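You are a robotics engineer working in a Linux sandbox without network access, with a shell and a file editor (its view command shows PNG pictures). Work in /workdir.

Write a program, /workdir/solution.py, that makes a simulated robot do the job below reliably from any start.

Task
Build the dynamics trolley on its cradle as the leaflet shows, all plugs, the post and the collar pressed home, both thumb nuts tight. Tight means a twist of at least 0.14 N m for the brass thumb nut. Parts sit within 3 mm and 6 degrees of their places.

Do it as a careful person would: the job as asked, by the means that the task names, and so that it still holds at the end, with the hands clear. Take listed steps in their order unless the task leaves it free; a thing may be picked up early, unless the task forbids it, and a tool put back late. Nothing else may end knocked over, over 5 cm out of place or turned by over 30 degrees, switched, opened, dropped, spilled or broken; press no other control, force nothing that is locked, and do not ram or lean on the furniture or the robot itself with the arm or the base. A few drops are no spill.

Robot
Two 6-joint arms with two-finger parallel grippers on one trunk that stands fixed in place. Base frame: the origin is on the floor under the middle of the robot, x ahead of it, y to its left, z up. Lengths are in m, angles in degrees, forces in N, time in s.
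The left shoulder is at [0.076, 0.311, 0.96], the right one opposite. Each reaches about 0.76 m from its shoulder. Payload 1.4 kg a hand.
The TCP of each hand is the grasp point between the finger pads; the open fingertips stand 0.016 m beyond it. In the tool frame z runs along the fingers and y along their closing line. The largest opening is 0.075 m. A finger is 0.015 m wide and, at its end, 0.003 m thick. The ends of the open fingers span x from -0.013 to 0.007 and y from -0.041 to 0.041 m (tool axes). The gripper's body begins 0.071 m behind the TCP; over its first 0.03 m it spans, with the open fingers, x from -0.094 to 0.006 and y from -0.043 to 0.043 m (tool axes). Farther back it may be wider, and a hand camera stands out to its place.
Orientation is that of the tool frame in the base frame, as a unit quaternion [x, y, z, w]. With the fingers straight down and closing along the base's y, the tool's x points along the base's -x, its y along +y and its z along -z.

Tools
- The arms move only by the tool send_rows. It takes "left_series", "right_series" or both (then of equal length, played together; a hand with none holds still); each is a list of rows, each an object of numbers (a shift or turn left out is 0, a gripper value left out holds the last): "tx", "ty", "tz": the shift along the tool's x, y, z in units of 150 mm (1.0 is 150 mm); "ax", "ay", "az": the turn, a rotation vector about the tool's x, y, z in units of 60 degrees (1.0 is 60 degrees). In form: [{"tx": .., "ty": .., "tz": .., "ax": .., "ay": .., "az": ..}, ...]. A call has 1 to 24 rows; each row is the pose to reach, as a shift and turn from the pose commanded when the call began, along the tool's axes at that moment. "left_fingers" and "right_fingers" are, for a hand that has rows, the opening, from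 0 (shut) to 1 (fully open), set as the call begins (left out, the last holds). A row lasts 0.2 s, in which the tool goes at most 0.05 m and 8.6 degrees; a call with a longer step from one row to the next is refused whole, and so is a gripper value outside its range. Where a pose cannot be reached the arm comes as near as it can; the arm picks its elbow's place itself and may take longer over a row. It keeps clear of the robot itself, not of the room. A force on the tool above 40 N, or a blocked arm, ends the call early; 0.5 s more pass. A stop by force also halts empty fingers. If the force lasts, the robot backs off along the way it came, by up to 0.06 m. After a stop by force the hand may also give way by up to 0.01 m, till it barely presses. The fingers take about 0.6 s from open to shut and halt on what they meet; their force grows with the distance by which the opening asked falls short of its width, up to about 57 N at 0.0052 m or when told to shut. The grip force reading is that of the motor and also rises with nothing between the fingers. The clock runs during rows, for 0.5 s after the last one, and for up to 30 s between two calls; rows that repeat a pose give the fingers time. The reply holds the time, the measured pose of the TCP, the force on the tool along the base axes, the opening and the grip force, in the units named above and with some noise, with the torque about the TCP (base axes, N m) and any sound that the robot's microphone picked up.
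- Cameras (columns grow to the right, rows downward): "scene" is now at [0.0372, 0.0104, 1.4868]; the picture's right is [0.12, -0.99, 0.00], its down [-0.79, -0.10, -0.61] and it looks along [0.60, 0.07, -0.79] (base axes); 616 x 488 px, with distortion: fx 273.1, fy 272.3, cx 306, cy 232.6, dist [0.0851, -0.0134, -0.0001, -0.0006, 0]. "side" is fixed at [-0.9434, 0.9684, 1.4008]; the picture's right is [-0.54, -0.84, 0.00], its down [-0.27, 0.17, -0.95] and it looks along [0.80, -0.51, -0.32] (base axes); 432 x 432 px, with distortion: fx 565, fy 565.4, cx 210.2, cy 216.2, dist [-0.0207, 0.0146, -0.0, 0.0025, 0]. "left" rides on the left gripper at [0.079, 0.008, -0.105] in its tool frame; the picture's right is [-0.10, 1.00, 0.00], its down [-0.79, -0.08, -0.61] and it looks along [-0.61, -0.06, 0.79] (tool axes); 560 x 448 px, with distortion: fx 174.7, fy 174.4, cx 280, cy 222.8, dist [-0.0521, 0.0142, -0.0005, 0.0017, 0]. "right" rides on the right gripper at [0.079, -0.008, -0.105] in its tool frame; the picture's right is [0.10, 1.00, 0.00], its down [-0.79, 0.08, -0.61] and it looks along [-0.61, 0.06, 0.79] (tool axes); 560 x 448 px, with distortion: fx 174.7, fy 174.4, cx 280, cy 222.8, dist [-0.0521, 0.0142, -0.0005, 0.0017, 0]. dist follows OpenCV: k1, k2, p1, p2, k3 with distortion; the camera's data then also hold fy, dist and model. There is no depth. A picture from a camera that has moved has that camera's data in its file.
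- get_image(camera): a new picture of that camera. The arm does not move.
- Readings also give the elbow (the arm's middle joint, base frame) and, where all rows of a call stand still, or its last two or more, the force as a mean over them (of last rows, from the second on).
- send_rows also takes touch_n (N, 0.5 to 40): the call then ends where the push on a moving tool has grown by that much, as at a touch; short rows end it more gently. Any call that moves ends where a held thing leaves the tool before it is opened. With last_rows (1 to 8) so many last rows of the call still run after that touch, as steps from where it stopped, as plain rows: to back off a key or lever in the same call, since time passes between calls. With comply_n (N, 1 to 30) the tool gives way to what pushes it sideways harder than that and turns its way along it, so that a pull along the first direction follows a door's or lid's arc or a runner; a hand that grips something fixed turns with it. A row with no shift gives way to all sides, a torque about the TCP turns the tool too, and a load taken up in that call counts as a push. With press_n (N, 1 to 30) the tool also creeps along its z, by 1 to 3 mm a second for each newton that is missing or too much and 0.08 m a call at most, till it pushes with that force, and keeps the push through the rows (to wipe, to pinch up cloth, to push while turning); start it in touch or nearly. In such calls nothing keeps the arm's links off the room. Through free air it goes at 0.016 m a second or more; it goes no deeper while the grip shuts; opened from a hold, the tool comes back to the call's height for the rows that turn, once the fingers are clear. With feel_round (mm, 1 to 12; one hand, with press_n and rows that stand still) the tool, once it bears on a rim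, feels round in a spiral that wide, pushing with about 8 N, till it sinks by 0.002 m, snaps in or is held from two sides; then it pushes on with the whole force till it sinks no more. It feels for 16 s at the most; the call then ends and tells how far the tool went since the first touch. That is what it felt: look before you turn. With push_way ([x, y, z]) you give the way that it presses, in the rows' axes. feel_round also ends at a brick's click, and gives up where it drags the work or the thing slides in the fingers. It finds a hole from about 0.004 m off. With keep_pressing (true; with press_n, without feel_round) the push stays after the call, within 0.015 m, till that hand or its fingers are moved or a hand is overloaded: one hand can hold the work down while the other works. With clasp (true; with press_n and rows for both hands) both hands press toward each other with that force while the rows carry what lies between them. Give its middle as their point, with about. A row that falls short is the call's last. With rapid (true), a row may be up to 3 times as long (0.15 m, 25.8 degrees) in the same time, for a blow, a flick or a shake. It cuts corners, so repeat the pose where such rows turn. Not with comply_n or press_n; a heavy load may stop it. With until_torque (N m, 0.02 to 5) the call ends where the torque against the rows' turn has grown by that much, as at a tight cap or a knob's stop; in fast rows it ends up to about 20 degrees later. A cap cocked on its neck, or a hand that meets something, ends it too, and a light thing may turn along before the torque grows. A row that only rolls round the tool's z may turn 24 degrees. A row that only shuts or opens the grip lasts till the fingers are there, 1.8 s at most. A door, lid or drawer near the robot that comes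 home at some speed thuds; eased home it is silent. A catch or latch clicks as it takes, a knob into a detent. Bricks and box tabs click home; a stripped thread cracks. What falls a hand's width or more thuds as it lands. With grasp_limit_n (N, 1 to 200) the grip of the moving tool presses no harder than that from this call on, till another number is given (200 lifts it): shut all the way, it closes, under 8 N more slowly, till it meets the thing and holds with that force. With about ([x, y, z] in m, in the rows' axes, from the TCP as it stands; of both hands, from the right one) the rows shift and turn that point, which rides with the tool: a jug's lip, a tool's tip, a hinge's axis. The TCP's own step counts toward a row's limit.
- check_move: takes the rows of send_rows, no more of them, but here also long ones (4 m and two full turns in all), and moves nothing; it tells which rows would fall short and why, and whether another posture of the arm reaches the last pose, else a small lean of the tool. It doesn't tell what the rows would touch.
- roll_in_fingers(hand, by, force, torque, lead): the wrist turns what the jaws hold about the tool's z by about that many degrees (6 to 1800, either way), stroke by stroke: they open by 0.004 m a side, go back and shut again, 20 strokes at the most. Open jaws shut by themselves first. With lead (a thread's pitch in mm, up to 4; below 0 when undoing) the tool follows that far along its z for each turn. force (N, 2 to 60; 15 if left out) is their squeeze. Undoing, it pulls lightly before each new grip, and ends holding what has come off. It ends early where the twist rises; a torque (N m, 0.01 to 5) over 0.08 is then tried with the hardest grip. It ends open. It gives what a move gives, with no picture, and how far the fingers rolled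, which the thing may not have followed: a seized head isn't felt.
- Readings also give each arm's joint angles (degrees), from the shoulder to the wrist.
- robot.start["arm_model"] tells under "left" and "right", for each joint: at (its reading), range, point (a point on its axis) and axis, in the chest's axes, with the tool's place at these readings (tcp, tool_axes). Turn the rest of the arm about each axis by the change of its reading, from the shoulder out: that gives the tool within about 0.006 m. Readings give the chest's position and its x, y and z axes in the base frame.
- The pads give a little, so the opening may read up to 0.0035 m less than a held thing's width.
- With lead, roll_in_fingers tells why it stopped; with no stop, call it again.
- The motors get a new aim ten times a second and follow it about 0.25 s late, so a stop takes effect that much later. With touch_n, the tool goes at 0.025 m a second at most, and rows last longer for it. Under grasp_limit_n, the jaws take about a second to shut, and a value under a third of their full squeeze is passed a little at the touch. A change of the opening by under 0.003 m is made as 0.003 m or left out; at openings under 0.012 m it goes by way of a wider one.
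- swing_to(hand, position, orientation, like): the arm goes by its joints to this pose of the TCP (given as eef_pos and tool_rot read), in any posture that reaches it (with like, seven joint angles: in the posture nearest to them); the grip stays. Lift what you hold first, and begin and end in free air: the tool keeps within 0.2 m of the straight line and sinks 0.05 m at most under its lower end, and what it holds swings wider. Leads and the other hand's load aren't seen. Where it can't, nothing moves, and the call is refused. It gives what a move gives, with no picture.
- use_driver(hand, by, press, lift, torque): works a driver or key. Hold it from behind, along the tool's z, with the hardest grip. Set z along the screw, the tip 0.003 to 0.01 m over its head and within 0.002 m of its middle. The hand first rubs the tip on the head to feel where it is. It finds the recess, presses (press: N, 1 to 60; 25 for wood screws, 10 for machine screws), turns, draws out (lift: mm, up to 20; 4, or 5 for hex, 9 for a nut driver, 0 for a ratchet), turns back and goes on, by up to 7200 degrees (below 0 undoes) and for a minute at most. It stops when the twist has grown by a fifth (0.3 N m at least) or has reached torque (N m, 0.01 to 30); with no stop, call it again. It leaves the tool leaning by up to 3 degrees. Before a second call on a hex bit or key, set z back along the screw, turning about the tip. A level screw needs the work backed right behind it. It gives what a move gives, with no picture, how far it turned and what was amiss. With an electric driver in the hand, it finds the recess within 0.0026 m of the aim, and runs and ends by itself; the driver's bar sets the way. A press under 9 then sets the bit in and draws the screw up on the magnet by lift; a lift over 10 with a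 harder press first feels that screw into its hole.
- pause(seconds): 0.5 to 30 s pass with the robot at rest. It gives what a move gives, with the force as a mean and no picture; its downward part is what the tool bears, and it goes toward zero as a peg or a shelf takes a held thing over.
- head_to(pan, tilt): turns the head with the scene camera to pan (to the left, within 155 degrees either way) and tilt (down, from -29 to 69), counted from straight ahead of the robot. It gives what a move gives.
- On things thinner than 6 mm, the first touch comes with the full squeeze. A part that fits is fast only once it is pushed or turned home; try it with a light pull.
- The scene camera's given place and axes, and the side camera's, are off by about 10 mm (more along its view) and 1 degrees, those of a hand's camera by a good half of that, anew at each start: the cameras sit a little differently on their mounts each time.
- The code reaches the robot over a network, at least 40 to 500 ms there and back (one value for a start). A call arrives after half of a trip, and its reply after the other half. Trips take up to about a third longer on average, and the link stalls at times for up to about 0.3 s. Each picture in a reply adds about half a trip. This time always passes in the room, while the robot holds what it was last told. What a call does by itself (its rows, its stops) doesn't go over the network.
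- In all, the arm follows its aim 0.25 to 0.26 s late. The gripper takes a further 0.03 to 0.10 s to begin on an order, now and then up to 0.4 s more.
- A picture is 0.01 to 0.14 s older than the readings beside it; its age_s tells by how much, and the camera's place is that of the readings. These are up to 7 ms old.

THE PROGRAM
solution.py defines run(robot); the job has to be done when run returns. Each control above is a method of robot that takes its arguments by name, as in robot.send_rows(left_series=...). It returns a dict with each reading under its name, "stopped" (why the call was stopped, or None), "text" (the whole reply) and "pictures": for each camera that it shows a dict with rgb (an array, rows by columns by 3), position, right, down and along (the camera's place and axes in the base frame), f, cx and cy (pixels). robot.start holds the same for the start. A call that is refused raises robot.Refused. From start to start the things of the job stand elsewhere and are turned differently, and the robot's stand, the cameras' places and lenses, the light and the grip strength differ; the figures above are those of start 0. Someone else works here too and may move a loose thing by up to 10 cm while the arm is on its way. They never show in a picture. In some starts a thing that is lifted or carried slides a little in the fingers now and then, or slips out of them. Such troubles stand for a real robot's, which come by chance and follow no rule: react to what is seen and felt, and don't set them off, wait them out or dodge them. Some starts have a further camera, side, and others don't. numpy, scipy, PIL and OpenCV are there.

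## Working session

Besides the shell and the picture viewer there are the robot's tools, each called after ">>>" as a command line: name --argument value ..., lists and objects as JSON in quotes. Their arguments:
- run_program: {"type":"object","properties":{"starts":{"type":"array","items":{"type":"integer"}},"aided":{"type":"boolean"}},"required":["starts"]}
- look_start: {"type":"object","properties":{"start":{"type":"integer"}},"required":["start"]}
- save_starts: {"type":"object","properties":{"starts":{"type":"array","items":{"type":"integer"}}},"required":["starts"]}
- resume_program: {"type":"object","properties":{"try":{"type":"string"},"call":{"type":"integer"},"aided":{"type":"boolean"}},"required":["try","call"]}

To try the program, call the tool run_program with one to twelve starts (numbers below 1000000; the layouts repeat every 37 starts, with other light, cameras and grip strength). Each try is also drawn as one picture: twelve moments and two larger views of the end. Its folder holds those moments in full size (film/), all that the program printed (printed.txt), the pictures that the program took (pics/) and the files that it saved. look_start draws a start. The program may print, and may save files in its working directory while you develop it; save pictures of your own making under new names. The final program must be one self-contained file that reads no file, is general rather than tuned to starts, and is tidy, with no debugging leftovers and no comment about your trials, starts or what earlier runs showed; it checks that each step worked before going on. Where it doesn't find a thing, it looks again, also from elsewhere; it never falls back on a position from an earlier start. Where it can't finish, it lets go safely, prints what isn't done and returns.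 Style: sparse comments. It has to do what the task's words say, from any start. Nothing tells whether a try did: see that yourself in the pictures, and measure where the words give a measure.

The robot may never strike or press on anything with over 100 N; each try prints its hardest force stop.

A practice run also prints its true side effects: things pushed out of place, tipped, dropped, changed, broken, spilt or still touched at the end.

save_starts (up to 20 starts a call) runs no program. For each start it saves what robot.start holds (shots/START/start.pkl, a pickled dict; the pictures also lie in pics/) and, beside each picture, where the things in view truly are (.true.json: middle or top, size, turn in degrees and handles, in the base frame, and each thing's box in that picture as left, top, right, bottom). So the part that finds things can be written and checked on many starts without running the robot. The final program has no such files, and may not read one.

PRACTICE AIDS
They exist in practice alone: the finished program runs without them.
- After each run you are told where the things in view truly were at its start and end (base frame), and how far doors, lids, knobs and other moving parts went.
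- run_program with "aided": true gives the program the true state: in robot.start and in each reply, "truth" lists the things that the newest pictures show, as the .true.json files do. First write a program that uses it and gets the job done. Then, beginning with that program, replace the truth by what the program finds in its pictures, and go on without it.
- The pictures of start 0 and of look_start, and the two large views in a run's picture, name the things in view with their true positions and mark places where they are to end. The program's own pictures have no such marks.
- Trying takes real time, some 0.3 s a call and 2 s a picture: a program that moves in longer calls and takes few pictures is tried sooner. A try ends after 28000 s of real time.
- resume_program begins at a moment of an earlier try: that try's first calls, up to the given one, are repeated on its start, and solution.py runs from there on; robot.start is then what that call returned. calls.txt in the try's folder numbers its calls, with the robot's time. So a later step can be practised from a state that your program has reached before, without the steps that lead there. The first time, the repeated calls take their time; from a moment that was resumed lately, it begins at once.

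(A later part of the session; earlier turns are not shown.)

```bash
cd /workdir; cat src/f_hand.py src/g_cell.py
```

```text
class Hand:
    """One arm. Its joints trail their aim by their friction, and they and its base truly stand off their readings."""

    STIFFNESS = np.array([66, 66, 66, 9.5, 9.5, 9.5]) * 1000
    DRIFT = np.radians([0.17, 0.17, 0.2, 0.4, 0.35, 0.3])
    SCATTER = np.radians([0.07, 0.08, 0.09, 0.07, 0.06, 0.06])

    def __init__(self, belief, name, start):
        self.belief, self.name, self.side = belief, name, 1 if name == 'left' else -1
        self.chain = Chain(start['arm_model'][name], np.array(start['chest position']))
        self.parent, self.local = None, np.zeros(15)
        self.slot = belief.enrol(self, np.r_[np.radians([0.6, 0.8, 0.8, 3.5, 3.5, 3.5]), self.DRIFT, 3.5, 3.5, 3.5])
        # The readings are about right at the fingertips in a middle posture, whatever the joints' errors.
        middle = at(380, 300 * self.side, 830) @ turn(EY, 180)
        self.shifts = np.c_[-self.chain.jacobian(self.chain.solve(middle), middle[:3, 3])[:3], np.zeros((3, 6)), np.eye(3)]
        self.q = np.radians(start[name + '_joint angles'])[self.chain.used]
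        self.read(start)
        self.picture = Picture(start['pictures'][name])
        self.mount = inv(self.chain.pose(self.q)) @ self.picture.stated
        self.camera = Body(belief, name, None, self, self.mount, spread((3.5, 3.5, 7), 0.5))
        self.aim, self.synced, self.asked = self.q, False, self.opening
        self.drag, self.trim = np.radians([0.22, 0.22, 0.17, 0.4, 0.55, 0.6]), np.radians([-0.08, -0.17, -0.1, 0, 0, 0])
        self.stiction = np.radians([0, 0.35, 0.25, 0.15, 0.1, 0.2])
        self.held, self.width, self.emptied, self._cache = None, 0, False, (None, None)
        self.home = self.chain.solve(at(290, 450 * self.side, 980) @ turn(EY, 180))

    @property
    def error(self):
        return self.local[:6] + self.local[6:12]

    @property
    def base(self):
        return at(*self.shifts @ self.local)

    @property
    def pose(self):
        key = np.r_[self.q, self.local]
        if not np.array_equal(key, self._cache[0]):
            self._cache = key, self.pose_at(self.q)
        return self._cache[1]

    @property
    def bias(self):
        """How far off the aim has to lie for the joints to bear no load but what the hand carries."""
        if not self.held or self.held.parent is not self:
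            return self.trim
        return self.trim + self.held.kind.weight * self.jacobian(self.held.middle)[2] / self.STIFFNESS

    @property
    def shape(self):
        return hand_shape(self.name, round(self.opening * 4) / 4)

    def nudge(self, change):
        self.local = self.local + change

    def twists(self):
        out = np.zeros((6, len(self.belief.cover)))
        out[:, self.slot] = np.c_[np.tile(self.jacobian(np.zeros(3)), 2), np.zeros((6, 3))] + np.eye(6, 3) @ self.shifts
        return out

    def jacobian(self, point):
        return self.chain.jacobian(self.q + self.error, point - self.base[:3, 3])

    def joints(self, T):
        return self.chain.solve(inv(self.base) @ T) - self.error

    def pose_at(self, q):
        return self.base @ self.chain.pose(q + self.error)

    def room(self, T, ease=0):
        q = self.chain.solve(inv(self.base) @ T)
        return np.minimum(self.chain.room(q - self.error, ease), np.nan_to_num(np.degrees(q[..., 2]) - 22 + ease, nan=-99.0))

    def read(self, reply):
        """Takes a reply's readings; the tool's pose and the elbow refine the rounded joint angles."""
        def value(key):
            return np.array(reply[f'{self.name}_{key}'])

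        q = np.radians(value('joint angles'))[self.chain.used]
        T, points, axes = self.chain.frames(q)
        J = self.chain.jacobian(q, T[:3, 3])
        elbow = np.cross(axes, points[2] - points).T * (np.arange(6) < 2)
        gap = np.r_[np.zeros(6), (value('eef_pos') * 1000 - T[:3, 3]) / 0.08, (value('elbow') * 1000 - points[2]) / 0.15,
                    rotvec(Rotation.from_quat(value('tool_rot')).as_matrix() @ T[:3, :3].T) / 9e-4]
        A = np.vstack([np.eye(6) / 6e-4, J[:3] / 0.08, elbow / 0.15, J[3:] / 9e-4])
        self.moved_to(q + np.linalg.lstsq(A, gap, rcond=None)[0])
        self.opening, self.force, self.torque = float(value('opening')) * 1000, value('ft_force'), value('ft_torque')

    def moved_to(self, q):
        """Part of the arm's error changes with its posture, and is forgotten as it moves."""
        keep = np.exp(-np.degrees(np.abs(q - self.q).max()) / 25)
        own, cover = self.slot.start + np.arange(6, 12), self.belief.cover
        cover[own] *= keep
        cover[:, own] *= keep
        cover[own, own] += (1 - keep ** 2) * self.DRIFT ** 2
        self.q, self.local = q, self.local * np.repeat([1, keep, 1], (6, 6, 3))

    def friction(self, q):
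        """How far each joint trails its aim; that grows with the weight it bears."""
        T, points, axes = self.chain.frames(q)
        middles = np.array([points[1:3].mean(0), points[2:4].mean(0), points[4], apply(T, (-30, 0, -100))])
        torques = (np.cross(middles - points[:, None], EZ) * axes[:, None]).sum(2)
        borne = np.arange(4) >= np.array([0, 0, 1, 2, 3, 3])[:, None]
        return self.drag + 0.11 * np.abs(torques * borne @ (9.8, 11.8, 7.8, 8.8)) / self.STIFFNESS

    def lead(self, path):
        """Aims that draw the joints along a path against their friction."""
        aims, last = [], self.q
        pull = np.clip((self.aim - self.bias - self.q) / self.friction(self.q), -1, 1)
        for q in path:
            pull = np.clip(pull + (q - last) / np.radians(0.08), -1, 1)
            aims.append(q + self.bias + pull * self.friction(q))
            last = q
        return aims

    def spheres(self, q):
        """Middles of balls of radius 42 that cover the arm's links."""
        points = apply(self.base, self.chain.frames(q + self.error)[1])
        return np.vstack([np.linspace(points[j], points[j + 1], n) for j, n in ((1, 7), (2, 7), (3, 3))])
class Trouble(Exception):
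    """A step did not work as meant."""


FAULTS = Trouble, ArithmeticError, ValueError, cv2.error
EASE = 12


class Cell:
    """The robot and what it knows of the table: looking, clearances and moves."""

    def __init__(self, robot):
        self.robot, self.belief = robot, Belief()
        self.hands = [Hand(self.belief, name, robot.start) for name in HANDS]
        top, others = room_shapes(520, 0)
        self.table = Body(self.belief, 'table', top, None, at(z=TABLE), spread((0, 0, 1.5), 0))
        self.room = Body(self.belief, 'room', others, None, np.eye(4), np.zeros(6))
        self.head = Body(self.belief, 'scene', None, None, np.eye(4), np.zeros(6))
        self.things, self.current = [], None

    def other(self, hand):
        return self.hands[hand is self.hands[0]]

    def bodies(self):
        return self.hands + self.things + [self.table, self.room]

    def take_picture(self, hand):
        name = hand.name if hand else 'scene'
        picture = Picture(self.robot.get_image(camera=name)['pictures'][name])
        if hand:
            hand.moved_to(hand.chain.solve(picture.stated @ inv(hand.mount)))
            hand.picture = picture
        return picture

    def look(self, hand, *wanted):
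        """Takes a picture with a hand's camera; returns how well each wanted body shows in it."""
        picture = self.take_picture(hand)
        if not hand.held and hand.opening > 20:
            self.belief.fit(picture, hand.camera, self.bodies(), [hand])
        return self.belief.see(picture, hand.camera, self.bodies(), wanted)

    def gaps(self, tools, points, limit, ignore=(), only=None):
        """For each tool pose, the least distance of points in its frame to the things around."""
        world = apply(tools, points)
        best = np.full(world.shape[:-2], float(limit))
        low, high = world.reshape(-1, 3).min(0), world.reshape(-1, 3).max(0)
        for body in self.things + [self.table, self.room] if only is None else only:
            if body not in ignore and body.parent not in self.hands:
                T = body.pose
                corners = apply(T, body.shape.corners)
                if (corners.min(0) - limit < high).all() and (corners.max(0) + limit > low).all():
                    best = np.minimum(best, body.shape.distance(apply(inv(T), world), limit).min(-1))
        return best

    def load_points(self, hand):
        points = hand_points(hand.name, hand.opening)
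        return np.vstack([points, apply(hand.held.local, hand.held.shape.skin(5))]) if hand.held else points

    def arms_gap(self, hand, q, other_q, limit, links_only=False):
        """The least distance between the two arms, with what they hold."""
        other = self.other(hand)
        mine, theirs = hand.spheres(q), other.spheres(other_q)
        T, U = hand.pose_at(q), other.pose_at(other_q)
        best = min(limit, norm(mine[:, None] - theirs).min() - 84)
        for arm, tool, balls in ((hand, T, theirs), (other, U, mine)):
            best = min(best, arm.shape.distance(apply(inv(tool), balls), limit + 42).min() - 42)
        if not links_only and norm(T[:3, 3] - U[:3, 3]) < 480:
            points = apply(inv(U) @ T, self.load_points(hand))
            best = min(best, other.shape.distance(points, limit).min())
            if other.held:
                best = min(best, other.held.shape.distance(apply(inv(other.held.local), points), limit).min())
        return best

    def clearance(self, hand, path, limit):
        links = self.room.shape.distance(np.array([hand.spheres(q)[3:] for q in path]), limit + 50).min(1) - 50
        return np.minimum(links, self.gaps(np.array([hand.pose_at(q) for q in path]), self.load_points(hand), limit))

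    def is_free(self, hand, path):
        """Whether a path keeps well clear of everything, or draws clear of what is close at its ends."""
        other = self.other(hand).q
        tips = np.array([apply(hand.pose_at(q), [(0, 0, 30), (90, 0, -110), (-90, 0, -80)]) for q in path])
        run = np.r_[0, np.cumsum(norm(np.diff(tips, axis=0)).max(1) + 1e-6)]

        def keeps(gap, limit, spacing):
            along = np.linspace(0, run[-1], int(run[-1] / spacing) + 2)
            gaps = gap(np.array([np.interp(along, run, joint) for joint in path.T]).T)
            ends = np.minimum(gaps[0] + 0.25 * np.maximum(along - 25, 0), gaps[-1] + 0.25 * np.maximum(along[::-1] - 25, 0))
            return (gaps >= np.minimum(ends, limit) - 1.5).all()

        return (hand.chain.room(path, EASE).min() > min(hand.chain.room(path[0], EASE), 0) - 0.5
                and all(keeps(lambda qs: self.clearance(hand, qs, 22), 22, spacing) for spacing in (40, 9))
                and keeps(lambda qs: np.array([self.arms_gap(hand, q, other, 32) for q in qs]), 32, 22))

    def call(self, control, **arguments):
        try:
            reply = control(**arguments)
        except self.robot.Refused as refusal:
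            raise Trouble(f'a move was refused: {refusal}') from None
        if self.current and 'snap' in (reply.get('heard') or ''):
            self.current.snapped = True
        for hand in self.hands:
            hand.read(reply)
        return reply

    def send(self, hand, aims, opening=None, **options):
        """Plays joint aims as rows."""
        if not np.isfinite(aims).all():
            raise Trouble(f'the {hand.name} arm cannot reach')
        scale = np.repeat([150, np.pi / 3], 3)
        if opening is not None:
            hand.asked = float(np.clip(opening, 0, 75))
            options[hand.name + '_fingers'] = hand.asked / 75
        rows, last = [], hand.aim
        for aim in aims:
            d = unstep(inv(hand.chain.pose(last)) @ hand.chain.pose(aim))
            count = int(max(norm(d[:3]) / 42, np.degrees(norm(d[3:])) / 7.8)) + 1
            rows += list(np.linspace(last, aim, count + 1)[1:])
            last = aim
        for first in range(0, len(rows), 24):
            back, part = inv(hand.chain.pose(hand.aim)), rows[first:first + 24]
            series = [dict(zip(('tx', 'ty', 'tz', 'ax', 'ay', 'az'), (unstep(back @ hand.chain.pose(q)) / scale).tolist()))
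                      for q in part]
            reply = self.call(self.robot.send_rows, **{hand.name + '_series': series}, **options)
            hand.aim = part[-1]
            if reply['stopped']:
                for each in self.hands:
                    each.aim, each.synced = each.q, False
                hand.emptied = 'left the tool' in reply['stopped']
                raise Trouble(f'the {hand.name} arm stopped: {reply["stopped"]}')
        return reply

    def relax(self, hand, opening=None, **options):
        """Takes the load off the joints where they stand, and works the fingers."""
        self.send(hand, [hand.q + hand.bias] * 2, opening, **options)

    def follow(self, hand, path, rest=1, free=True, **options):
        """Draws the joints along a path; in free air their friction is learnt from where they end."""
        before = hand.q
        aims = hand.lead(path)
        self.send(hand, aims + aims[-1:] * rest, **options)
        if free and hand.synced and np.degrees(np.abs(path[-1] - hand.q)).max() > 2.5:
            hand.synced = False
            raise Trouble(f'the {hand.name} arm is held up')
        pull = (hand.aim - hand.bias - path[-1]) / hand.friction(path[-1])
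        moved = (np.abs(pull) > 0.99) & (np.abs(hand.q - before) > np.radians(0.1))
        miss = np.clip(path[-1] - hand.q, -0.008, 0.008) * moved * free
        hand.drag = np.clip(hand.drag + 0.15 * miss * pull, 0.001, 0.02)
        hand.trim = hand.trim + 0.12 * miss

    def slide(self, hand, T, pace=12.0, **options):
        """Moves the tool in a straight line."""
        start = hand.pose
        count = int(max(norm(T[:3, 3] - start[:3, 3]), 3 * angle(start, T)) / pace) + 1
        tools = np.array([blend(start, T, (k + 1) / count) for k in range(count)])
        if hand.room(tools, EASE).min() < -0.5:
            raise Trouble(f'the {hand.name} arm cannot reach')
        self.follow(hand, list(hand.joints(tools)), **options)

    def route(self, hand, goal, detours=27):
        """A free path of the joints to the goal, or None."""
        def raised(q, height):
            for lift in (height, height / 2, 0):
                T = at(z=lift) @ hand.pose_at(q)
                if lift == 0 or hand.room(T) > 0:
                    return hand.joints(T)

        def backed(q):
            T = hand.pose_at(q) @ at(z=-70)
            return hand.joints(T) if hand.room(T) > 0 else q

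        tops = [[raised(hand.q, h), raised(goal, h)] for h in (60, 140)] + [[backed(hand.q), backed(goal)]]
        ways = [[]] + tops + [[a, hand.home, b] for a, b in tops]
        ways += [[tops[k % 3][0], (hand.q + goal + hand.home) / 3 + self.belief.random.normal(0, 0.3, 6), tops[k // 3 % 3][1]]
                 for k in range(detours)]
        for way in ways:
            path = [hand.q]
            for q in way + [goal]:
                A, B = hand.pose_at(path[-1]), hand.pose_at(q)
                size = max(norm(A[:3, 3] - B[:3, 3]) / 28, angle(A, B) / 6, np.degrees(np.abs(q - path[-1]).max()) / 6)
                path += list(np.linspace(path[-1], q, int(size) + 2)[1:])
            if self.is_free(hand, np.array(path)):
                return path[1:]
        return None

    def travel(self, hand, goal, opening=None):
        """Goes to a pose or to joint angles through free air, with the other arm out of the way if need be."""
        goal = hand.joints(goal) if goal.ndim == 2 else goal
        if hand.chain.room(goal, EASE) < 0:
            raise Trouble(f'the {hand.name} arm cannot reach')
        other = self.other(hand)
        path = self.route(hand, goal) if self.arms_gap(hand, goal, other.q, 10) > 5 else None
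        if path is None and np.abs(other.q - other.home).max() > 0.1:
            away = self.route(other, other.home)
            if away:
                self.follow(other, away)
            path = self.route(hand, goal)
        if path is None:
            raise Trouble(f'the {hand.name} arm has no free way')
        self.follow(hand, path, opening=opening)
        if not hand.synced and min(self.clearance(hand, [hand.q], 25)[0], self.arms_gap(hand, hand.q, other.q, 25)) >= 20:
            self.swing(hand, goal)

    def swing(self, hand, q):
        """An absolute move, after which the commanded pose is known again."""
        T = hand.chain.pose(q)
        self.call(self.robot.swing_to, hand=hand.name, position=(T[:3, 3] / 1000).tolist(),
                  orientation=Rotation.from_matrix(T[:3, :3]).as_quat().tolist(), like=np.insert(np.degrees(q), 2, 0).tolist())
        hand.aim, hand.synced = q, True

    def settle(self, hand, T, point, slack, tries=7):
        """Creeps to the pose till a point that rides with the tool is within slack; returns the miss in slacks.

        Its miss is counted after the shoulder alone has brought it to the right height."""
        local = apply(inv(T), point)
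        for left in range(tries, -1, -1):
            now = hand.pose
            J = hand.jacobian(apply(now, local))
            weights = np.eye(6)
            weights[:2, 2] = -J[:2, 1] / J[2, 1]
            weights /= slack[:, None]
            miss = weights @ np.r_[point - apply(now, local), rotvec(T[:3, :3] @ now[:3, :3].T)]
            size = max(norm(miss[:2]), np.abs(miss[2:]).max())
            if size < 1 or not left:
                return size
            # Each joint that moves may stick or jump, so as few as possible do.
            options = []
            for use in itertools.product((False, True), repeat=6):
                A = weights @ J * use
                change = np.linalg.solve(A.T @ A + np.eye(6) * 300, A.T @ miss)
                if any(use):
                    scatter = np.hypot(hand.SCATTER, 0.25 * change)
                    options.append((((miss - A @ change) ** 2).sum() + ((A * scatter) ** 2).sum(), change))
            self.jog(hand, min(options, key=lambda option: option[0])[1])

    def jog(self, hand, change):
        """Moves joints by a little. Small steps are made as short pulses, which do not overshoot."""
        way, size, before = np.sign(change), np.abs(change), hand.q
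        rest = hand.q + hand.bias
        pulsed = (size < np.radians(0.45)) & (np.arange(6) > 0)
        first = rest + way * (hand.friction(hand.q) + np.where(pulsed, hand.stiction + 1.6 * size, size))
        then = np.where(pulsed, rest + change, first)
        self.send(hand, [np.where(way != 0, aim, hand.aim) for aim in (first, then)])
        short = np.clip(size - (hand.q - before) * way, -0.004, 0.004) * np.abs(way)
        hand.stiction = np.clip(hand.stiction + 0.8 * short * pulsed, -0.003, 0.012)
        hand.drag = np.clip(hand.drag + 0.4 * short * ~pulsed * (short < 0.7 * size), 0.001, 0.02)

    def push_aim(self, hand, force, point):
        load = hand.jacobian(point)[:3].T @ force / hand.STIFFNESS
        return hand.q + hand.bias + load + np.sign(load) * np.minimum(np.abs(load), hand.friction(hand.q))

    def push(self, hand, force, point):
        """Leans on what the hand touches, with a force at a point."""
        goal = self.push_aim(hand, force, point)
        count = int(np.degrees(np.abs(goal - hand.aim).max()) / 4) + 1
        self.send(hand, list(np.linspace(hand.aim, goal, count + 1)[1:]) + [goal])
```

```bash
cd /workdir; cat src/h_find.py src/i_plan.py
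```

```text
class Finder(Cell):
    """Finds the cradle, the boards and the parts."""

    HEAD_POSES = ((0, 52), (20, 48), (-20, 48), (0, 62))

    def __init__(self, robot):
        super().__init__(robot)
        self.kinds, self.parts, self.boards = make_kinds(), [], []
        self.cradle = self.add('cradle', cradle_shape(), self.table, np.eye(4))
        self.chassis = self.add('chassis', chassis_shape(), self.cradle, np.eye(4), (0.6, 0.6, 0.2), (0.1, 0.1, 0.5))
        for extras, places in BOARDS:
            board = self.add('board', Shape(BOARD, *extras), self.table, np.eye(4))
            self.boards.append(board)
            for name, place in places:
                kind = self.kinds[name]
                part = self.add(name, kind.shape, board, place, (0.6, 0.6, 0.3), (0.4, 0.4, 0.5))
                part.kind, part.seated, part.snapped, part.turned = kind, False, False, 0
                self.parts.append(part)

    def add(self, name, shape, parent, local, shift=0, degrees=0):
        body = Body(self.belief, name, shape, parent, local, np.zeros(6))
        body.loosen(spread(shift, degrees))
        body.found = True
        self.things.append(body)
        return body

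    def family(self, body):
        return [body] + [member for child in self.things if child.parent is body for member in self.family(child)]

    def park(self):
        for hand in self.hands:
            if np.abs(hand.q - hand.home).max() > 0.1:
                self.travel(hand, hand.home)

    def overview(self, pan, tilt):
        self.call(self.robot.head_to, pan=pan, tilt=tilt)
        picture = self.take_picture(None)
        self.head.put(None, picture.stated, np.zeros(6))
        self.head.loosen(spread((8, 8, 15), 1.0), picture.stated)
        return picture

    def top_view(self, picture, camera, height):
        """Points in a level plane over the table, and their tones as under a neutral light."""
        grid = np.stack(np.meshgrid(np.arange(170, 900, 3.0), np.arange(-800, 800, 3.0), TABLE + height, indexing='ij'), -1)[:, :, 0]
        local = apply(inv(camera.pose), grid)
        uv = picture.project(local)
        tones, seen = lookup(picture.tones(0.7), uv), picture.inside(uv) & (local[..., 2] > 0)
        middle = seen & (np.abs(grid[..., 0] - 520) < 220) & (np.abs(grid[..., 1]) < 650)
        tones = tones - np.median(tones[middle], 0) + tone(1.07 * np.array(GREY))
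        return grid, np.where(seen[..., None], tones, 9)

    @staticmethod
    def spots(grid, likeness, size, count):
        """The middles of the best patches of about that size."""
        score = cv2.GaussianBlur(likeness.astype(np.float32), (0, 0), size / 10)
        for _ in range(count):
            k = np.unravel_index(score.argmax(), score.shape)
            if score[k] > 0.08:
                yield grid[k]
            score[norm(grid - grid[k]) < size] = 0

    def guess(self, picture, camera, body, poses, reach, blur):
        """Tries the body at each pose with level shifts within reach; returns the best scores and shifted poses."""
        bodies, scores, shifted = self.bodies(), np.zeros(len(poses)), list(poses)
        wanted = [bodies.index(b) for b in self.family(body)]
        for n, pose in enumerate(poses):
            body.local = inv(body.parent.pose) @ pose
            outline = Outline(picture, camera.pose, [(b.shape, b.pose) for b in bodies], wanted, 2.0)
            if len(outline.uv) >= 10:
                pick = self.belief.random.permutation(len(outline.uv))[:160]
                slope = outline.slope[pick, :, :2]
                line = np.linspace(-reach, reach, min(int(reach * np.median(norm(slope)) / blur) * 2 + 3, 31))
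                shifts = np.array(list(itertools.product(line, line)))
                uv = outline.uv[pick] + np.einsum('nij,kj->kni', slope, shifts)
                score = (outline.match(uv, blur, 1.2 * blur + 0.5, pick) - 0.15).sum(1) / np.sqrt(len(pick))
                scores[n], shifted[n] = score.max(), at(*shifts[score.argmax()]) @ pose
        body.local = inv(body.parent.pose) @ shifted[scores.argmax()]
        return scores, shifted

    def viewpoints(self, hand, point, distance, aside=-0.3):
        """Tool poses from which the hand's camera sees the point clear of the fingers, the sight lines, and their lengths."""
        heading = np.degrees(np.arctan2(*(point - hand.chain.points[0])[1::-1]))
        yaws = np.array([at(*point) @ turn(EZ, heading + a) for a in range(-100, 101, 20)])
        pitches = np.array([turn(EY, 180 - a) for a in range(-15, 106, 15)])
        rolls = np.array([turn(EZ, a) for a in range(-120, 121, 30)])
        backs = np.array([at(*-hand.mount[:3, 3] - k * distance * unit(np.array([aside, 0, 1]))) for k in (1, 1.2, 1.45, 1.75, 2.1)])
        tools = (yaws[:, None, None, None] @ pitches[:, None, None] @ rolls[:, None] @ backs).reshape(-1, 4, 4)
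        tools = tools[hand.room(tools) > 8]
        if len(tools):
            tools = tools[self.gaps(tools, hand_points(hand.name, hand.opening, False), 25) >= 25]
        sights = point - (tools @ hand.mount)[:, :3, 3]
        return tools, unit(sights), norm(sights)

    def view(self, hand, point, distance, choice=0):
        """Takes the camera to a viewpoint; each choice looks from another side."""
        tools, sights, lengths = self.viewpoints(hand, point, distance)
        costs = 50 * (lengths / distance + sights[:, 2]) + 0.15 * np.degrees(np.abs(hand.joints(tools) - hand.home)[:, 3:]).sum(1)
        for _ in range(choice if len(tools) else 0):
            costs += 100 * (sights @ sights[costs.argmin()] > 0.83)
        for T in tools[np.argsort(costs)]:
            if self.clearance(hand, [hand.joints(T)], 20)[0] >= 20:
                self.travel(hand, T)
                return True
        return False

    def nearest_hands(self, point):
        return sorted(self.hands, key=lambda hand: norm(hand.chain.points[0] - point))

    def on_table(self):
        return [b for root in [self.cradle] + self.boards + self.parts if root.parent is self.table and root.found for b in self.family(root)]

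    def surroundings(self, part):
        root = part
        while root.parent in self.things:
            root = root.parent
        if root is part and part.parent not in self.hands:
            return [b for b in self.on_table() if b is not part and norm(b.pose[:3, 3] - part.pose[:3, 3]) < 300]
        return [b for b in self.family(root) if b is not part]

    def showing(self, part, eyes):
        """How well a part's edges match the last pictures of some hands."""
        bodies, total, count = self.bodies(), 0, 0
        for eye in eyes:
            outline = Outline(eye.picture, eye.camera.pose, [(b.shape, b.pose) for b in bodies], [bodies.index(part)])
            if len(outline.uv):
                share = min(len(outline.uv), 60)
                total, count = total + share * outline.match().mean(), count + share
        return total / (count + 5)

    def locate(self, part, eyes, guesses, frame=None):
        """Fits a part to those pictures from one guess after another, till it shows well. A guess is a place and its doubt."""
        before, best = self.belief.save(), (-np.inf, None, None)
        for n, (local, doubt) in enumerate(guesses):
            for order in itertools.permutations(eyes) if n else [eyes]:
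                self.belief.restore(before)
                part.local = local
                part.loosen(doubt, frame)
                for eye in order:
                    self.belief.fit(eye.picture, eye.camera, self.bodies(), [part])
                score = self.showing(part, eyes)
                merit = score - (0.16 / len(eyes) + 0.02 * min(n, 4)) * (n > 0)
                if merit > best[0]:
                    best = merit, score, self.belief.save()
            if best[1] > (0.62 if n < 2 else 0.4):
                break
        self.belief.restore(best[2])
        return best[1]

    def find_fixtures(self):
        fixtures = [(self.cradle, BLUE, 45, 150)] + [(board, WOOD, 22, 260) for board in self.boards]
        for pan, tilt in self.HEAD_POSES:
            picture = self.overview(pan, tilt)
            for body, *_ in fixtures:
                body.local = at(z=-2000)
            for body, colour, height, size in fixtures:
                grid, tones = self.top_view(picture, self.head, height)
                spots = self.spots(grid, likeness(tones, colour), size, 3)
                poses = [at(x, y, TABLE) @ turn(EZ, yaw) for x, y, _ in spots for yaw in range(-138, -40, 6)]
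                self.guess(picture, self.head, body, poses, 36, 1.6)
                body.put(self.table, body.local, spread((25, 25, 0.2), (0.05, 0.05, 4)))
            scores = self.belief.see(picture, self.head, self.bodies(), self.on_table())
            if all(scores.get(body, 0) > 0.45 for body, *_ in fixtures):
                self.table.shape, self.room.shape = room_shapes(*self.cradle.pose[:2, 3])
                return scores
        raise Trouble('the cradle and the boards were not found')

    def survey(self):
        for hand in self.hands:
            self.swing(hand, hand.q)
        for hand in self.hands:
            self.travel(hand, hand.home)
        seen = self.find_fixtures()
        for hand, board in zip(self.hands, sorted(self.boards, key=lambda b: -b.pose[1, 3])):
            for fixture in (board, self.cradle):
                for choice in range(3):
                    self.view(hand, fixture.middle, 270, choice)
                    scores = self.look(hand, *self.family(fixture))
                    if scores.get(fixture, 0) > 0.45:
                        seen.update((body, max(score, seen.get(body, 0))) for body, score in scores.items())
                        break
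                else:
                    raise Trouble(f'the {hand.name} camera does not show the {fixture.name}')
            self.travel(hand, hand.home)
        for part in self.parts:
            if seen.get(part, 0) < 0.25:
                self.lose(part)
        return seen

    def lose(self, part, near=None):
        """Takes a part out of the known scene; near is where to look for it first."""
        if part.found:
            part.near = part.pose[:3, 3] if near is None else near
        part.put(self.table, at(z=-2000), np.zeros(6))
        part.found = False

    def strange(self, picture, camera, colour):
        """Where on the table a small patch of a colour shows that nothing known explains."""
        grid, tones = self.top_view(picture, camera, 18)
        eye = camera.pose[:3, 3]
        colours = cast(eye, unit(grid - eye).reshape(-1, 3), [(b.shape, b.pose) for b in self.bodies()])[2].reshape(grid.shape)
        known = tone(cv2.GaussianBlur(np.abs(colours).astype(np.float32), (0, 0), 1))
        way = tone(np.array(colour)) - known
        share = np.clip(((tones - known) * way).sum(-1) / ((way ** 2).sum(-1) + 0.03), 0, 1.3)
        like = np.minimum(share, 1) * np.exp(-0.5 * (norm(tones - known - share[..., None] * way) / 0.2) ** 2)
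        over_table = self.table.shape.distance(apply(inv(self.table.pose), grid), 30) < 19
        like = (like * (colours[..., 0] >= 0) * over_table).astype(np.float32)
        return grid, np.maximum(like - cv2.medianBlur((like * 255).astype(np.uint8), 25) / 255, 0)

    def inspect(self, part, spot):
        """Looks at a spot from two sides to see if and how the part lies there."""
        hand = self.nearest_hands(spot)[0]
        heights = spot[2] + 60 - np.arange(0, 80.0)
        column = np.c_[np.tile(spot[:2], (80, 1)), heights][:, None]
        floor = heights[np.argmax(self.gaps(np.eye(4), column, 1, only=[self.table, self.cradle] + self.boards) < 0.5)]
        poses = [at(*spot[:2], floor) @ turn(EZ, yaw) @ rest for rest in resting_poses(part.kind) for yaw in range(0, 360, 10)]
        total = 0
        for choice in range(2):
            self.lose(part)
            if not self.view(hand, np.r_[spot[:2], floor + 10], 170, choice):
                return False
            self.look(hand, *self.on_table())
            scores, poses = self.guess(hand.picture, hand.camera, part, poses, 5 if choice else 22, 1.0 if choice else 1.6)
            order = np.argsort(-(total + scores))[:40]
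            total, poses = (total + scores)[order], [poses[k] for k in order]
        part.put(self.table, inv(self.table.pose) @ poses[0], spread((2, 2, 0.6), (1.5, 1.5, 5)))
        part.found = self.belief.see(hand.picture, hand.camera, self.bodies(), [part]).get(part, 0) > 0.45
        if not part.found:
            self.lose(part)
        return part.found

    def search(self, part):
        self.lose(part)
        tried = []
        for pan, tilt in self.HEAD_POSES:
            self.park()
            picture = self.overview(pan, tilt)
            self.belief.see(picture, self.head, self.bodies(), self.on_table())
            grid, like = self.strange(picture, self.head, part.kind.colour)
            like *= 0.5 + 0.5 * np.exp(-(norm((grid - part.near)[..., :2]) / 200) ** 4)
            for spot in self.spots(grid, like, 30, 3):
                if all(norm(spot - other) > 15 for other in tried):
                    tried.append(spot)
                    if self.inspect(part, spot):
                        return self.nearest_hands(spot)[0]
        raise Trouble(f'the {part.name} was not found')

    def refind(self, part):
        """Looks from two sides whether a part is about where it should be, and searches for it if not; returns the hand that looked."""
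        if part.found:
            part.loosen(spread((3, 3, 2), 5))
            point = part.middle
            hand, scores = self.nearest_hands(point)[0], []
            for choice in range(2):
                if self.view(hand, point, 170, choice):
                    scores.append(self.look(hand, *self.surroundings(part), part).get(part, 0))
            if scores and max(scores) > part.kind.shows + 0.2 and np.mean(scores) > part.kind.shows + 0.08:
                return hand
        return self.search(part)


def resting_poses(kind):
    """The ways in which a part can lie on a level surface, with its middle over the origin."""
    hard = [s for s in kind.shape.solids if s.hard]
    middle = np.average([s.corners.mean(0) for s in hard], 0, [s.hull.volume for s in hard])
    planes = Solid(np.vstack([s.corners for s in hard]), None).planes
    heights = -(planes[:, :3] @ middle + planes[:, 3])
    poses, downs = [], []
    for k in np.argsort(heights):
        down = planes[k, :3]
        stable = (planes[:, :3] @ (middle + heights[k] * down) + planes[:, 3]).max() < 0.01
        if stable and all((kind.same[:, :3, :3] @ other @ down).max() < 0.97 for other in downs):
            downs.append(down)
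            T = np.eye(4)
            side = unit(np.cross(down, (0.36, 0.48, 0.8)))
            T[:3, :3] = side, np.cross(side, down), -down
            poses.append(at(z=heights[k]) @ T @ at(*-middle))
    return poses
Grip = collections.namedtuple('Grip', 'hand pose width')
PAD = np.array([(x, 0, z) for x in np.arange(-9.7, 5.6) for z in np.arange(-9.5, 16) if x > -4.5 - (16 - z)])
PLAY = 7.0


def make_grips(kind):
    """Tool poses in the part's frame with their widths, costs that grow as the hold gets poorer, and a thinned choice."""
    grips = []
    for frame, half, axes in kind.holds:
        for k, degrees, flip in itertools.product(map('xyz'.index, axes), range(0, 360, 10), BOTH):
            closing = flip * np.eye(3)[k]
            ahead = turn(np.eye(3)[k], degrees)[:3, :3] @ np.eye(3)[k - 1]
            facing = np.eye(4)
            facing[:3, :3] = np.c_[np.cross(closing, ahead), closing, ahead]
            reach = np.abs(ahead) @ half
            depths = np.arange(min(reach + 2.5, 13), max(3 - reach, -13), -0.5)
            points = hand_points('left', 2 * half[k] + 4)
            points = points[(points[:, 2] > -25) | (np.arange(len(points)) % 5 == 0)]
            for aside in (1, -2, -5, 4) if len(depths) else ():
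                tools = facing @ np.array([at(aside, 0, depth - 16) for depth in depths])
                deepest = bisect.bisect(tools, False, key=lambda T: kind.shape.distance(apply(frame @ T, points), 3).min() > 1.2)
                for n, T in enumerate(tools[deepest::5 if reach < 9 else 7]):
                    pad = apply(T, PAD)
                    pad = pad[(np.abs(pad) <= np.maximum(half, 2.5)).all(1)]
                    if len(pad) >= 17 and kind.shape.distance(apply(frame @ T, points), 3).min() > 1.2:
                        lever = np.cross(apply(frame, pad.mean(0)) - kind.shape.centre, frame[:3, k])
                        cost = 70 / len(pad) + 0.025 * norm(lever * (1, 1, 1 if kind.flips else 0.3)) + 0.05 * abs(aside - 1)
                        grips.append((frame @ T, 2 * half[k], cost, degrees % 30 == 0 and aside == 1 and n % 2 == 0))
    return tuple(map(np.array, zip(*grips)))


class Stand:
    """How well a hand, with each of some grips, gets at a part in a given pose."""

    def __init__(self, cell, hand, part, pose, grips, widths, lift, strain, rocked=False):
        self.cell, self.hand, self.part, self.widths = cell, hand, part, widths
        self.lifts = np.array([at(z=z) for z in np.arange(0, lift + 8, 8.0)])
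        self.tools = pose @ part.kind.same @ grips[:, None]
        room = np.minimum(hand.room(self.tools), hand.room(self.lifts[-1] @ self.tools))
        for x, y in itertools.product(BOTH, BOTH) if rocked and part.kind.corner.any() else ():
            room = np.minimum(room, hand.room(self.lifts[-1] @ pose @ part.kind.rocked(x, y) @ inv(pose) @ self.tools) + 3)
        lean = np.degrees(np.arccos(np.clip(-self.tools[..., 2, 2], -1, 1)))
        self.costs = np.where((room > 3) & (lean < 82), strain * (lean / 40) ** 2 + 0.12 * np.maximum(16 - room, 0), np.inf)
        i, s = np.nonzero(self.costs < np.inf)
        if len(i):
            gaps = cell.gaps(self.tools[i, s], hand_points(hand.name, widths[i] + PLAY, False), 5, [part])
            self.costs[i, s] += np.where(gaps > 1, 0.1 * (5 - gaps), np.inf)
            self.costs += 0.01 * np.nan_to_num(np.abs(np.degrees(hand.chain.solve(self.tools)[..., 5]))) / 3
        self.checked = np.zeros(self.costs.shape, bool)

    def best(self, i):
        """The cost and the tool's pose for one grip, after a close check of the clearance."""
        while True:
            s = self.costs[i].argmin()
            if self.checked[i, s] or self.costs[i, s] == np.inf:
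                return self.costs[i, s], self.tools[i, s]
            points = hand_points(self.hand.name, self.widths[i] + PLAY)
            gap = self.cell.gaps(self.lifts @ self.tools[i, s], points, 5, [self.part]).min()
            self.costs[i, s] += 0.1 * (5 - gap) ** 2 if gap > 1 else np.inf
            self.checked[i, s] = True

    def choice(self, extra, count):
        """The best grips here, no two alike."""
        found = []
        for i in np.argsort(self.costs.min(1) + extra):
            if len(found) >= count or self.costs[i].min() == np.inf:
                break
            unlike = np.abs(self.tools[found, 0, :3] - self.tools[i, 0, :3]) * (25, 25, 25, 1)
            if (unlike.max((1, 2)) > 5.5).all() and self.best(i)[0] < np.inf:
                found.append(i)
        return found


class Planner(Finder):
    """Chooses the grips that bring a part to its seat, from hand to hand if need be."""

    HANDOVER = 3.0

    def plan(self, part, holding=None, whim=0.0):
        """Returns a cost and the grips in turn. holding is the grip in which the part already is; whim varies the choice."""
        kind, seat = part.kind, part.carrier.pose @ part.place
        poses, widths, costs, plain = kind.grips
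        costs = costs + whim * self.belief.random.random(len(costs))
        if holding:
            poses, widths = np.r_[poses, [holding.pose]], np.r_[widths, holding.width]
            costs, plain = np.r_[costs, 0], np.r_[plain, False]
        strain = 1.5 if kind.pressed else 1.0
        seats = {h: Stand(self, h, part, seat, poses, widths, part.travel + 10, strain, True) for h in self.hands}
        queue, order, starts, best = [], itertools.count(), {}, (np.inf, None)
        if holding:
            best = seats[holding.hand].best(len(poses) - 1)[0], [holding]
            starts[holding.hand] = [(0.0, len(poses) - 1, holding)]
        for hand in () if holding else self.hands:
            pick = Stand(self, hand, part, part.pose, poses, widths, 24, 0.5)

            def start(i):
                cost, tool = pick.best(i)
                return cost + costs[i], i, Grip(hand, inv(part.pose) @ tool, widths[i])

            floor = pick.costs.min(1) + seats[hand].costs.min(1) + costs
            for i in np.argsort(floor):
                if floor[i] < best[0] and start(i)[0] + seats[hand].best(i)[0] < best[0]:
                    best = start(i)[0] + seats[hand].best(i)[0], [start(i)[2]]
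            if best[0] > self.HANDOVER + 2:
                starts[hand] = [start(i) for i in pick.choice(costs, 70)]
        if best[0] < self.HANDOVER + 2:
            return best
        ends = {h: seats[h].choice(costs, 70) for h in self.hands}
        least = {h: min([seats[h].best(i)[0] + costs[i] for i in ends[h]], default=np.inf) for h in self.hands}
        rest = {h: self.HANDOVER + min(least[self.other(h)], least[h] + self.HANDOVER + 0.4) for h in self.hands}
        for hand, options in starts.items():
            for cost, i, grip in options:
                heapq.heappush(queue, (cost + rest[hand], next(order), cost, i, [grip], False))
        middle = np.flatnonzero(plain & (costs < 1.6))
        same = kind.same[::2] if kind.round else kind.same
        done = set()
        while queue and queue[0][0] < best[0] and len(done) < 150:
            _, _, cost, i, chain, last = heapq.heappop(queue)
            grip = chain[-1]
            if not last and (grip.hand, i) in done:
                continue
            if len(chain) > 1 and (self.hands_gap(*chain[-2:]) < 2.5 or self.meeting(part, *chain[-2:]) is None):
                continue
            if last:
                return cost, chain
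            done.add((grip.hand, i))
            taker = self.other(grip.hand)
            others = np.union1d(middle if len(chain) < 3 else [], ends[taker]).astype(int)
            tools = same @ poses[others, None]
            gaps = self.rough_gaps(grip, taker, tools, widths[others])
            for n, j in enumerate(others):
                for s in np.argsort(-gaps[n])[:3]:
                    if gaps[n, s] > 2.5:
                        total = cost + self.HANDOVER + costs[j] + 0.15 * (8 - gaps[n, s])
                        longer = chain + [Grip(taker, tools[n, s], widths[j])]
                        if j in ends[taker]:
                            whole = total + seats[taker].best(j)[0]
                            heapq.heappush(queue, (whole, next(order), whole, j, longer, True))
                        if len(chain) < 3:
                            heapq.heappush(queue, (total + rest[taker], next(order), total, j, longer, False))
        return best

    @staticmethod
    def rough_gaps(grip, taker, tools, widths):
        """Distances between a hand that grips and the other hand at many poses."""
        gaps = np.full(tools.shape[:2], -1.0)
        n, s = np.nonzero(tools[..., :3, 2] @ grip.pose[:3, 2] < 0.6)
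        shape = hand_shape(grip.hand.name, round(grip.width + PLAY / 2))
        for fine, stride in ((False, 1), (True, 7)):
            if len(n):
                points = hand_points(taker.name, widths[n] + PLAY / 2, fine)[:, ::stride]
                gaps[n, s] = shape.distance(apply(inv(grip.pose) @ tools[n, s], points), 8).min(1)
                n, s = n[gaps[n, s] > 2.5], s[gaps[n, s] > 2.5]
        return gaps

    @staticmethod
    def hands_gap(first, second):
        """The least distance between two hands on one part, as either opens and backs away."""
        backing, least = np.array([at(z=-z) for z in (0, 10, 22, 40)]), 8
        for one, two in ((first, second), (second, first)):
            points = apply(inv(one.pose) @ two.pose @ backing, hand_points(two.hand.name, two.width + PLAY))
            least = min(least, hand_shape(one.hand.name, round(one.width)).distance(points, 8).min())
            if least < 2.5:
                break
        return least

    def meeting(self, part, giver, taker):
        """A pose of the part over the free table at which both hands hold it at ease, or None."""
        random = np.random.default_rng(1)
        poses = np.tile(np.eye(4), (2500, 1, 1))
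        poses[:, :3, :3] = Rotation.random(len(poses), random).as_matrix()
        poses[:, :3, 3] = random.uniform((-170, -60, 130), (-100, 60, 260), (len(poses), 3)) + self.cradle.pose[:3, 3] * (1, 0.5, 1)
        room = np.minimum(giver.hand.room(poses @ giver.pose), taker.hand.room(poses @ taker.pose))
        good = np.flatnonzero(room > 10)
        poses, room = poses[good], room[good]
        for grip in (giver, taker) if len(good) else ():
            room = np.minimum(room, grip.hand.room(poses @ grip.pose @ at(z=-45)))
        for k in np.argsort(0.05 * poses[:, 2, 3] - np.minimum(room, 28))[:25]:
            tools = [poses[k] @ grip.pose for grip in (giver, taker)]
            free = min(self.gaps(T, hand_points(grip.hand.name, 75), 25, [part]) for T, grip in zip(tools, (giver, taker)))
            joints = giver.hand.joints(tools[0]), taker.hand.joints(tools[1])
            if room[k] > 10 and free >= 25 and self.arms_gap(giver.hand, *joints, 30, links_only=True) >= 20:
                return poses[k]
        return None
```

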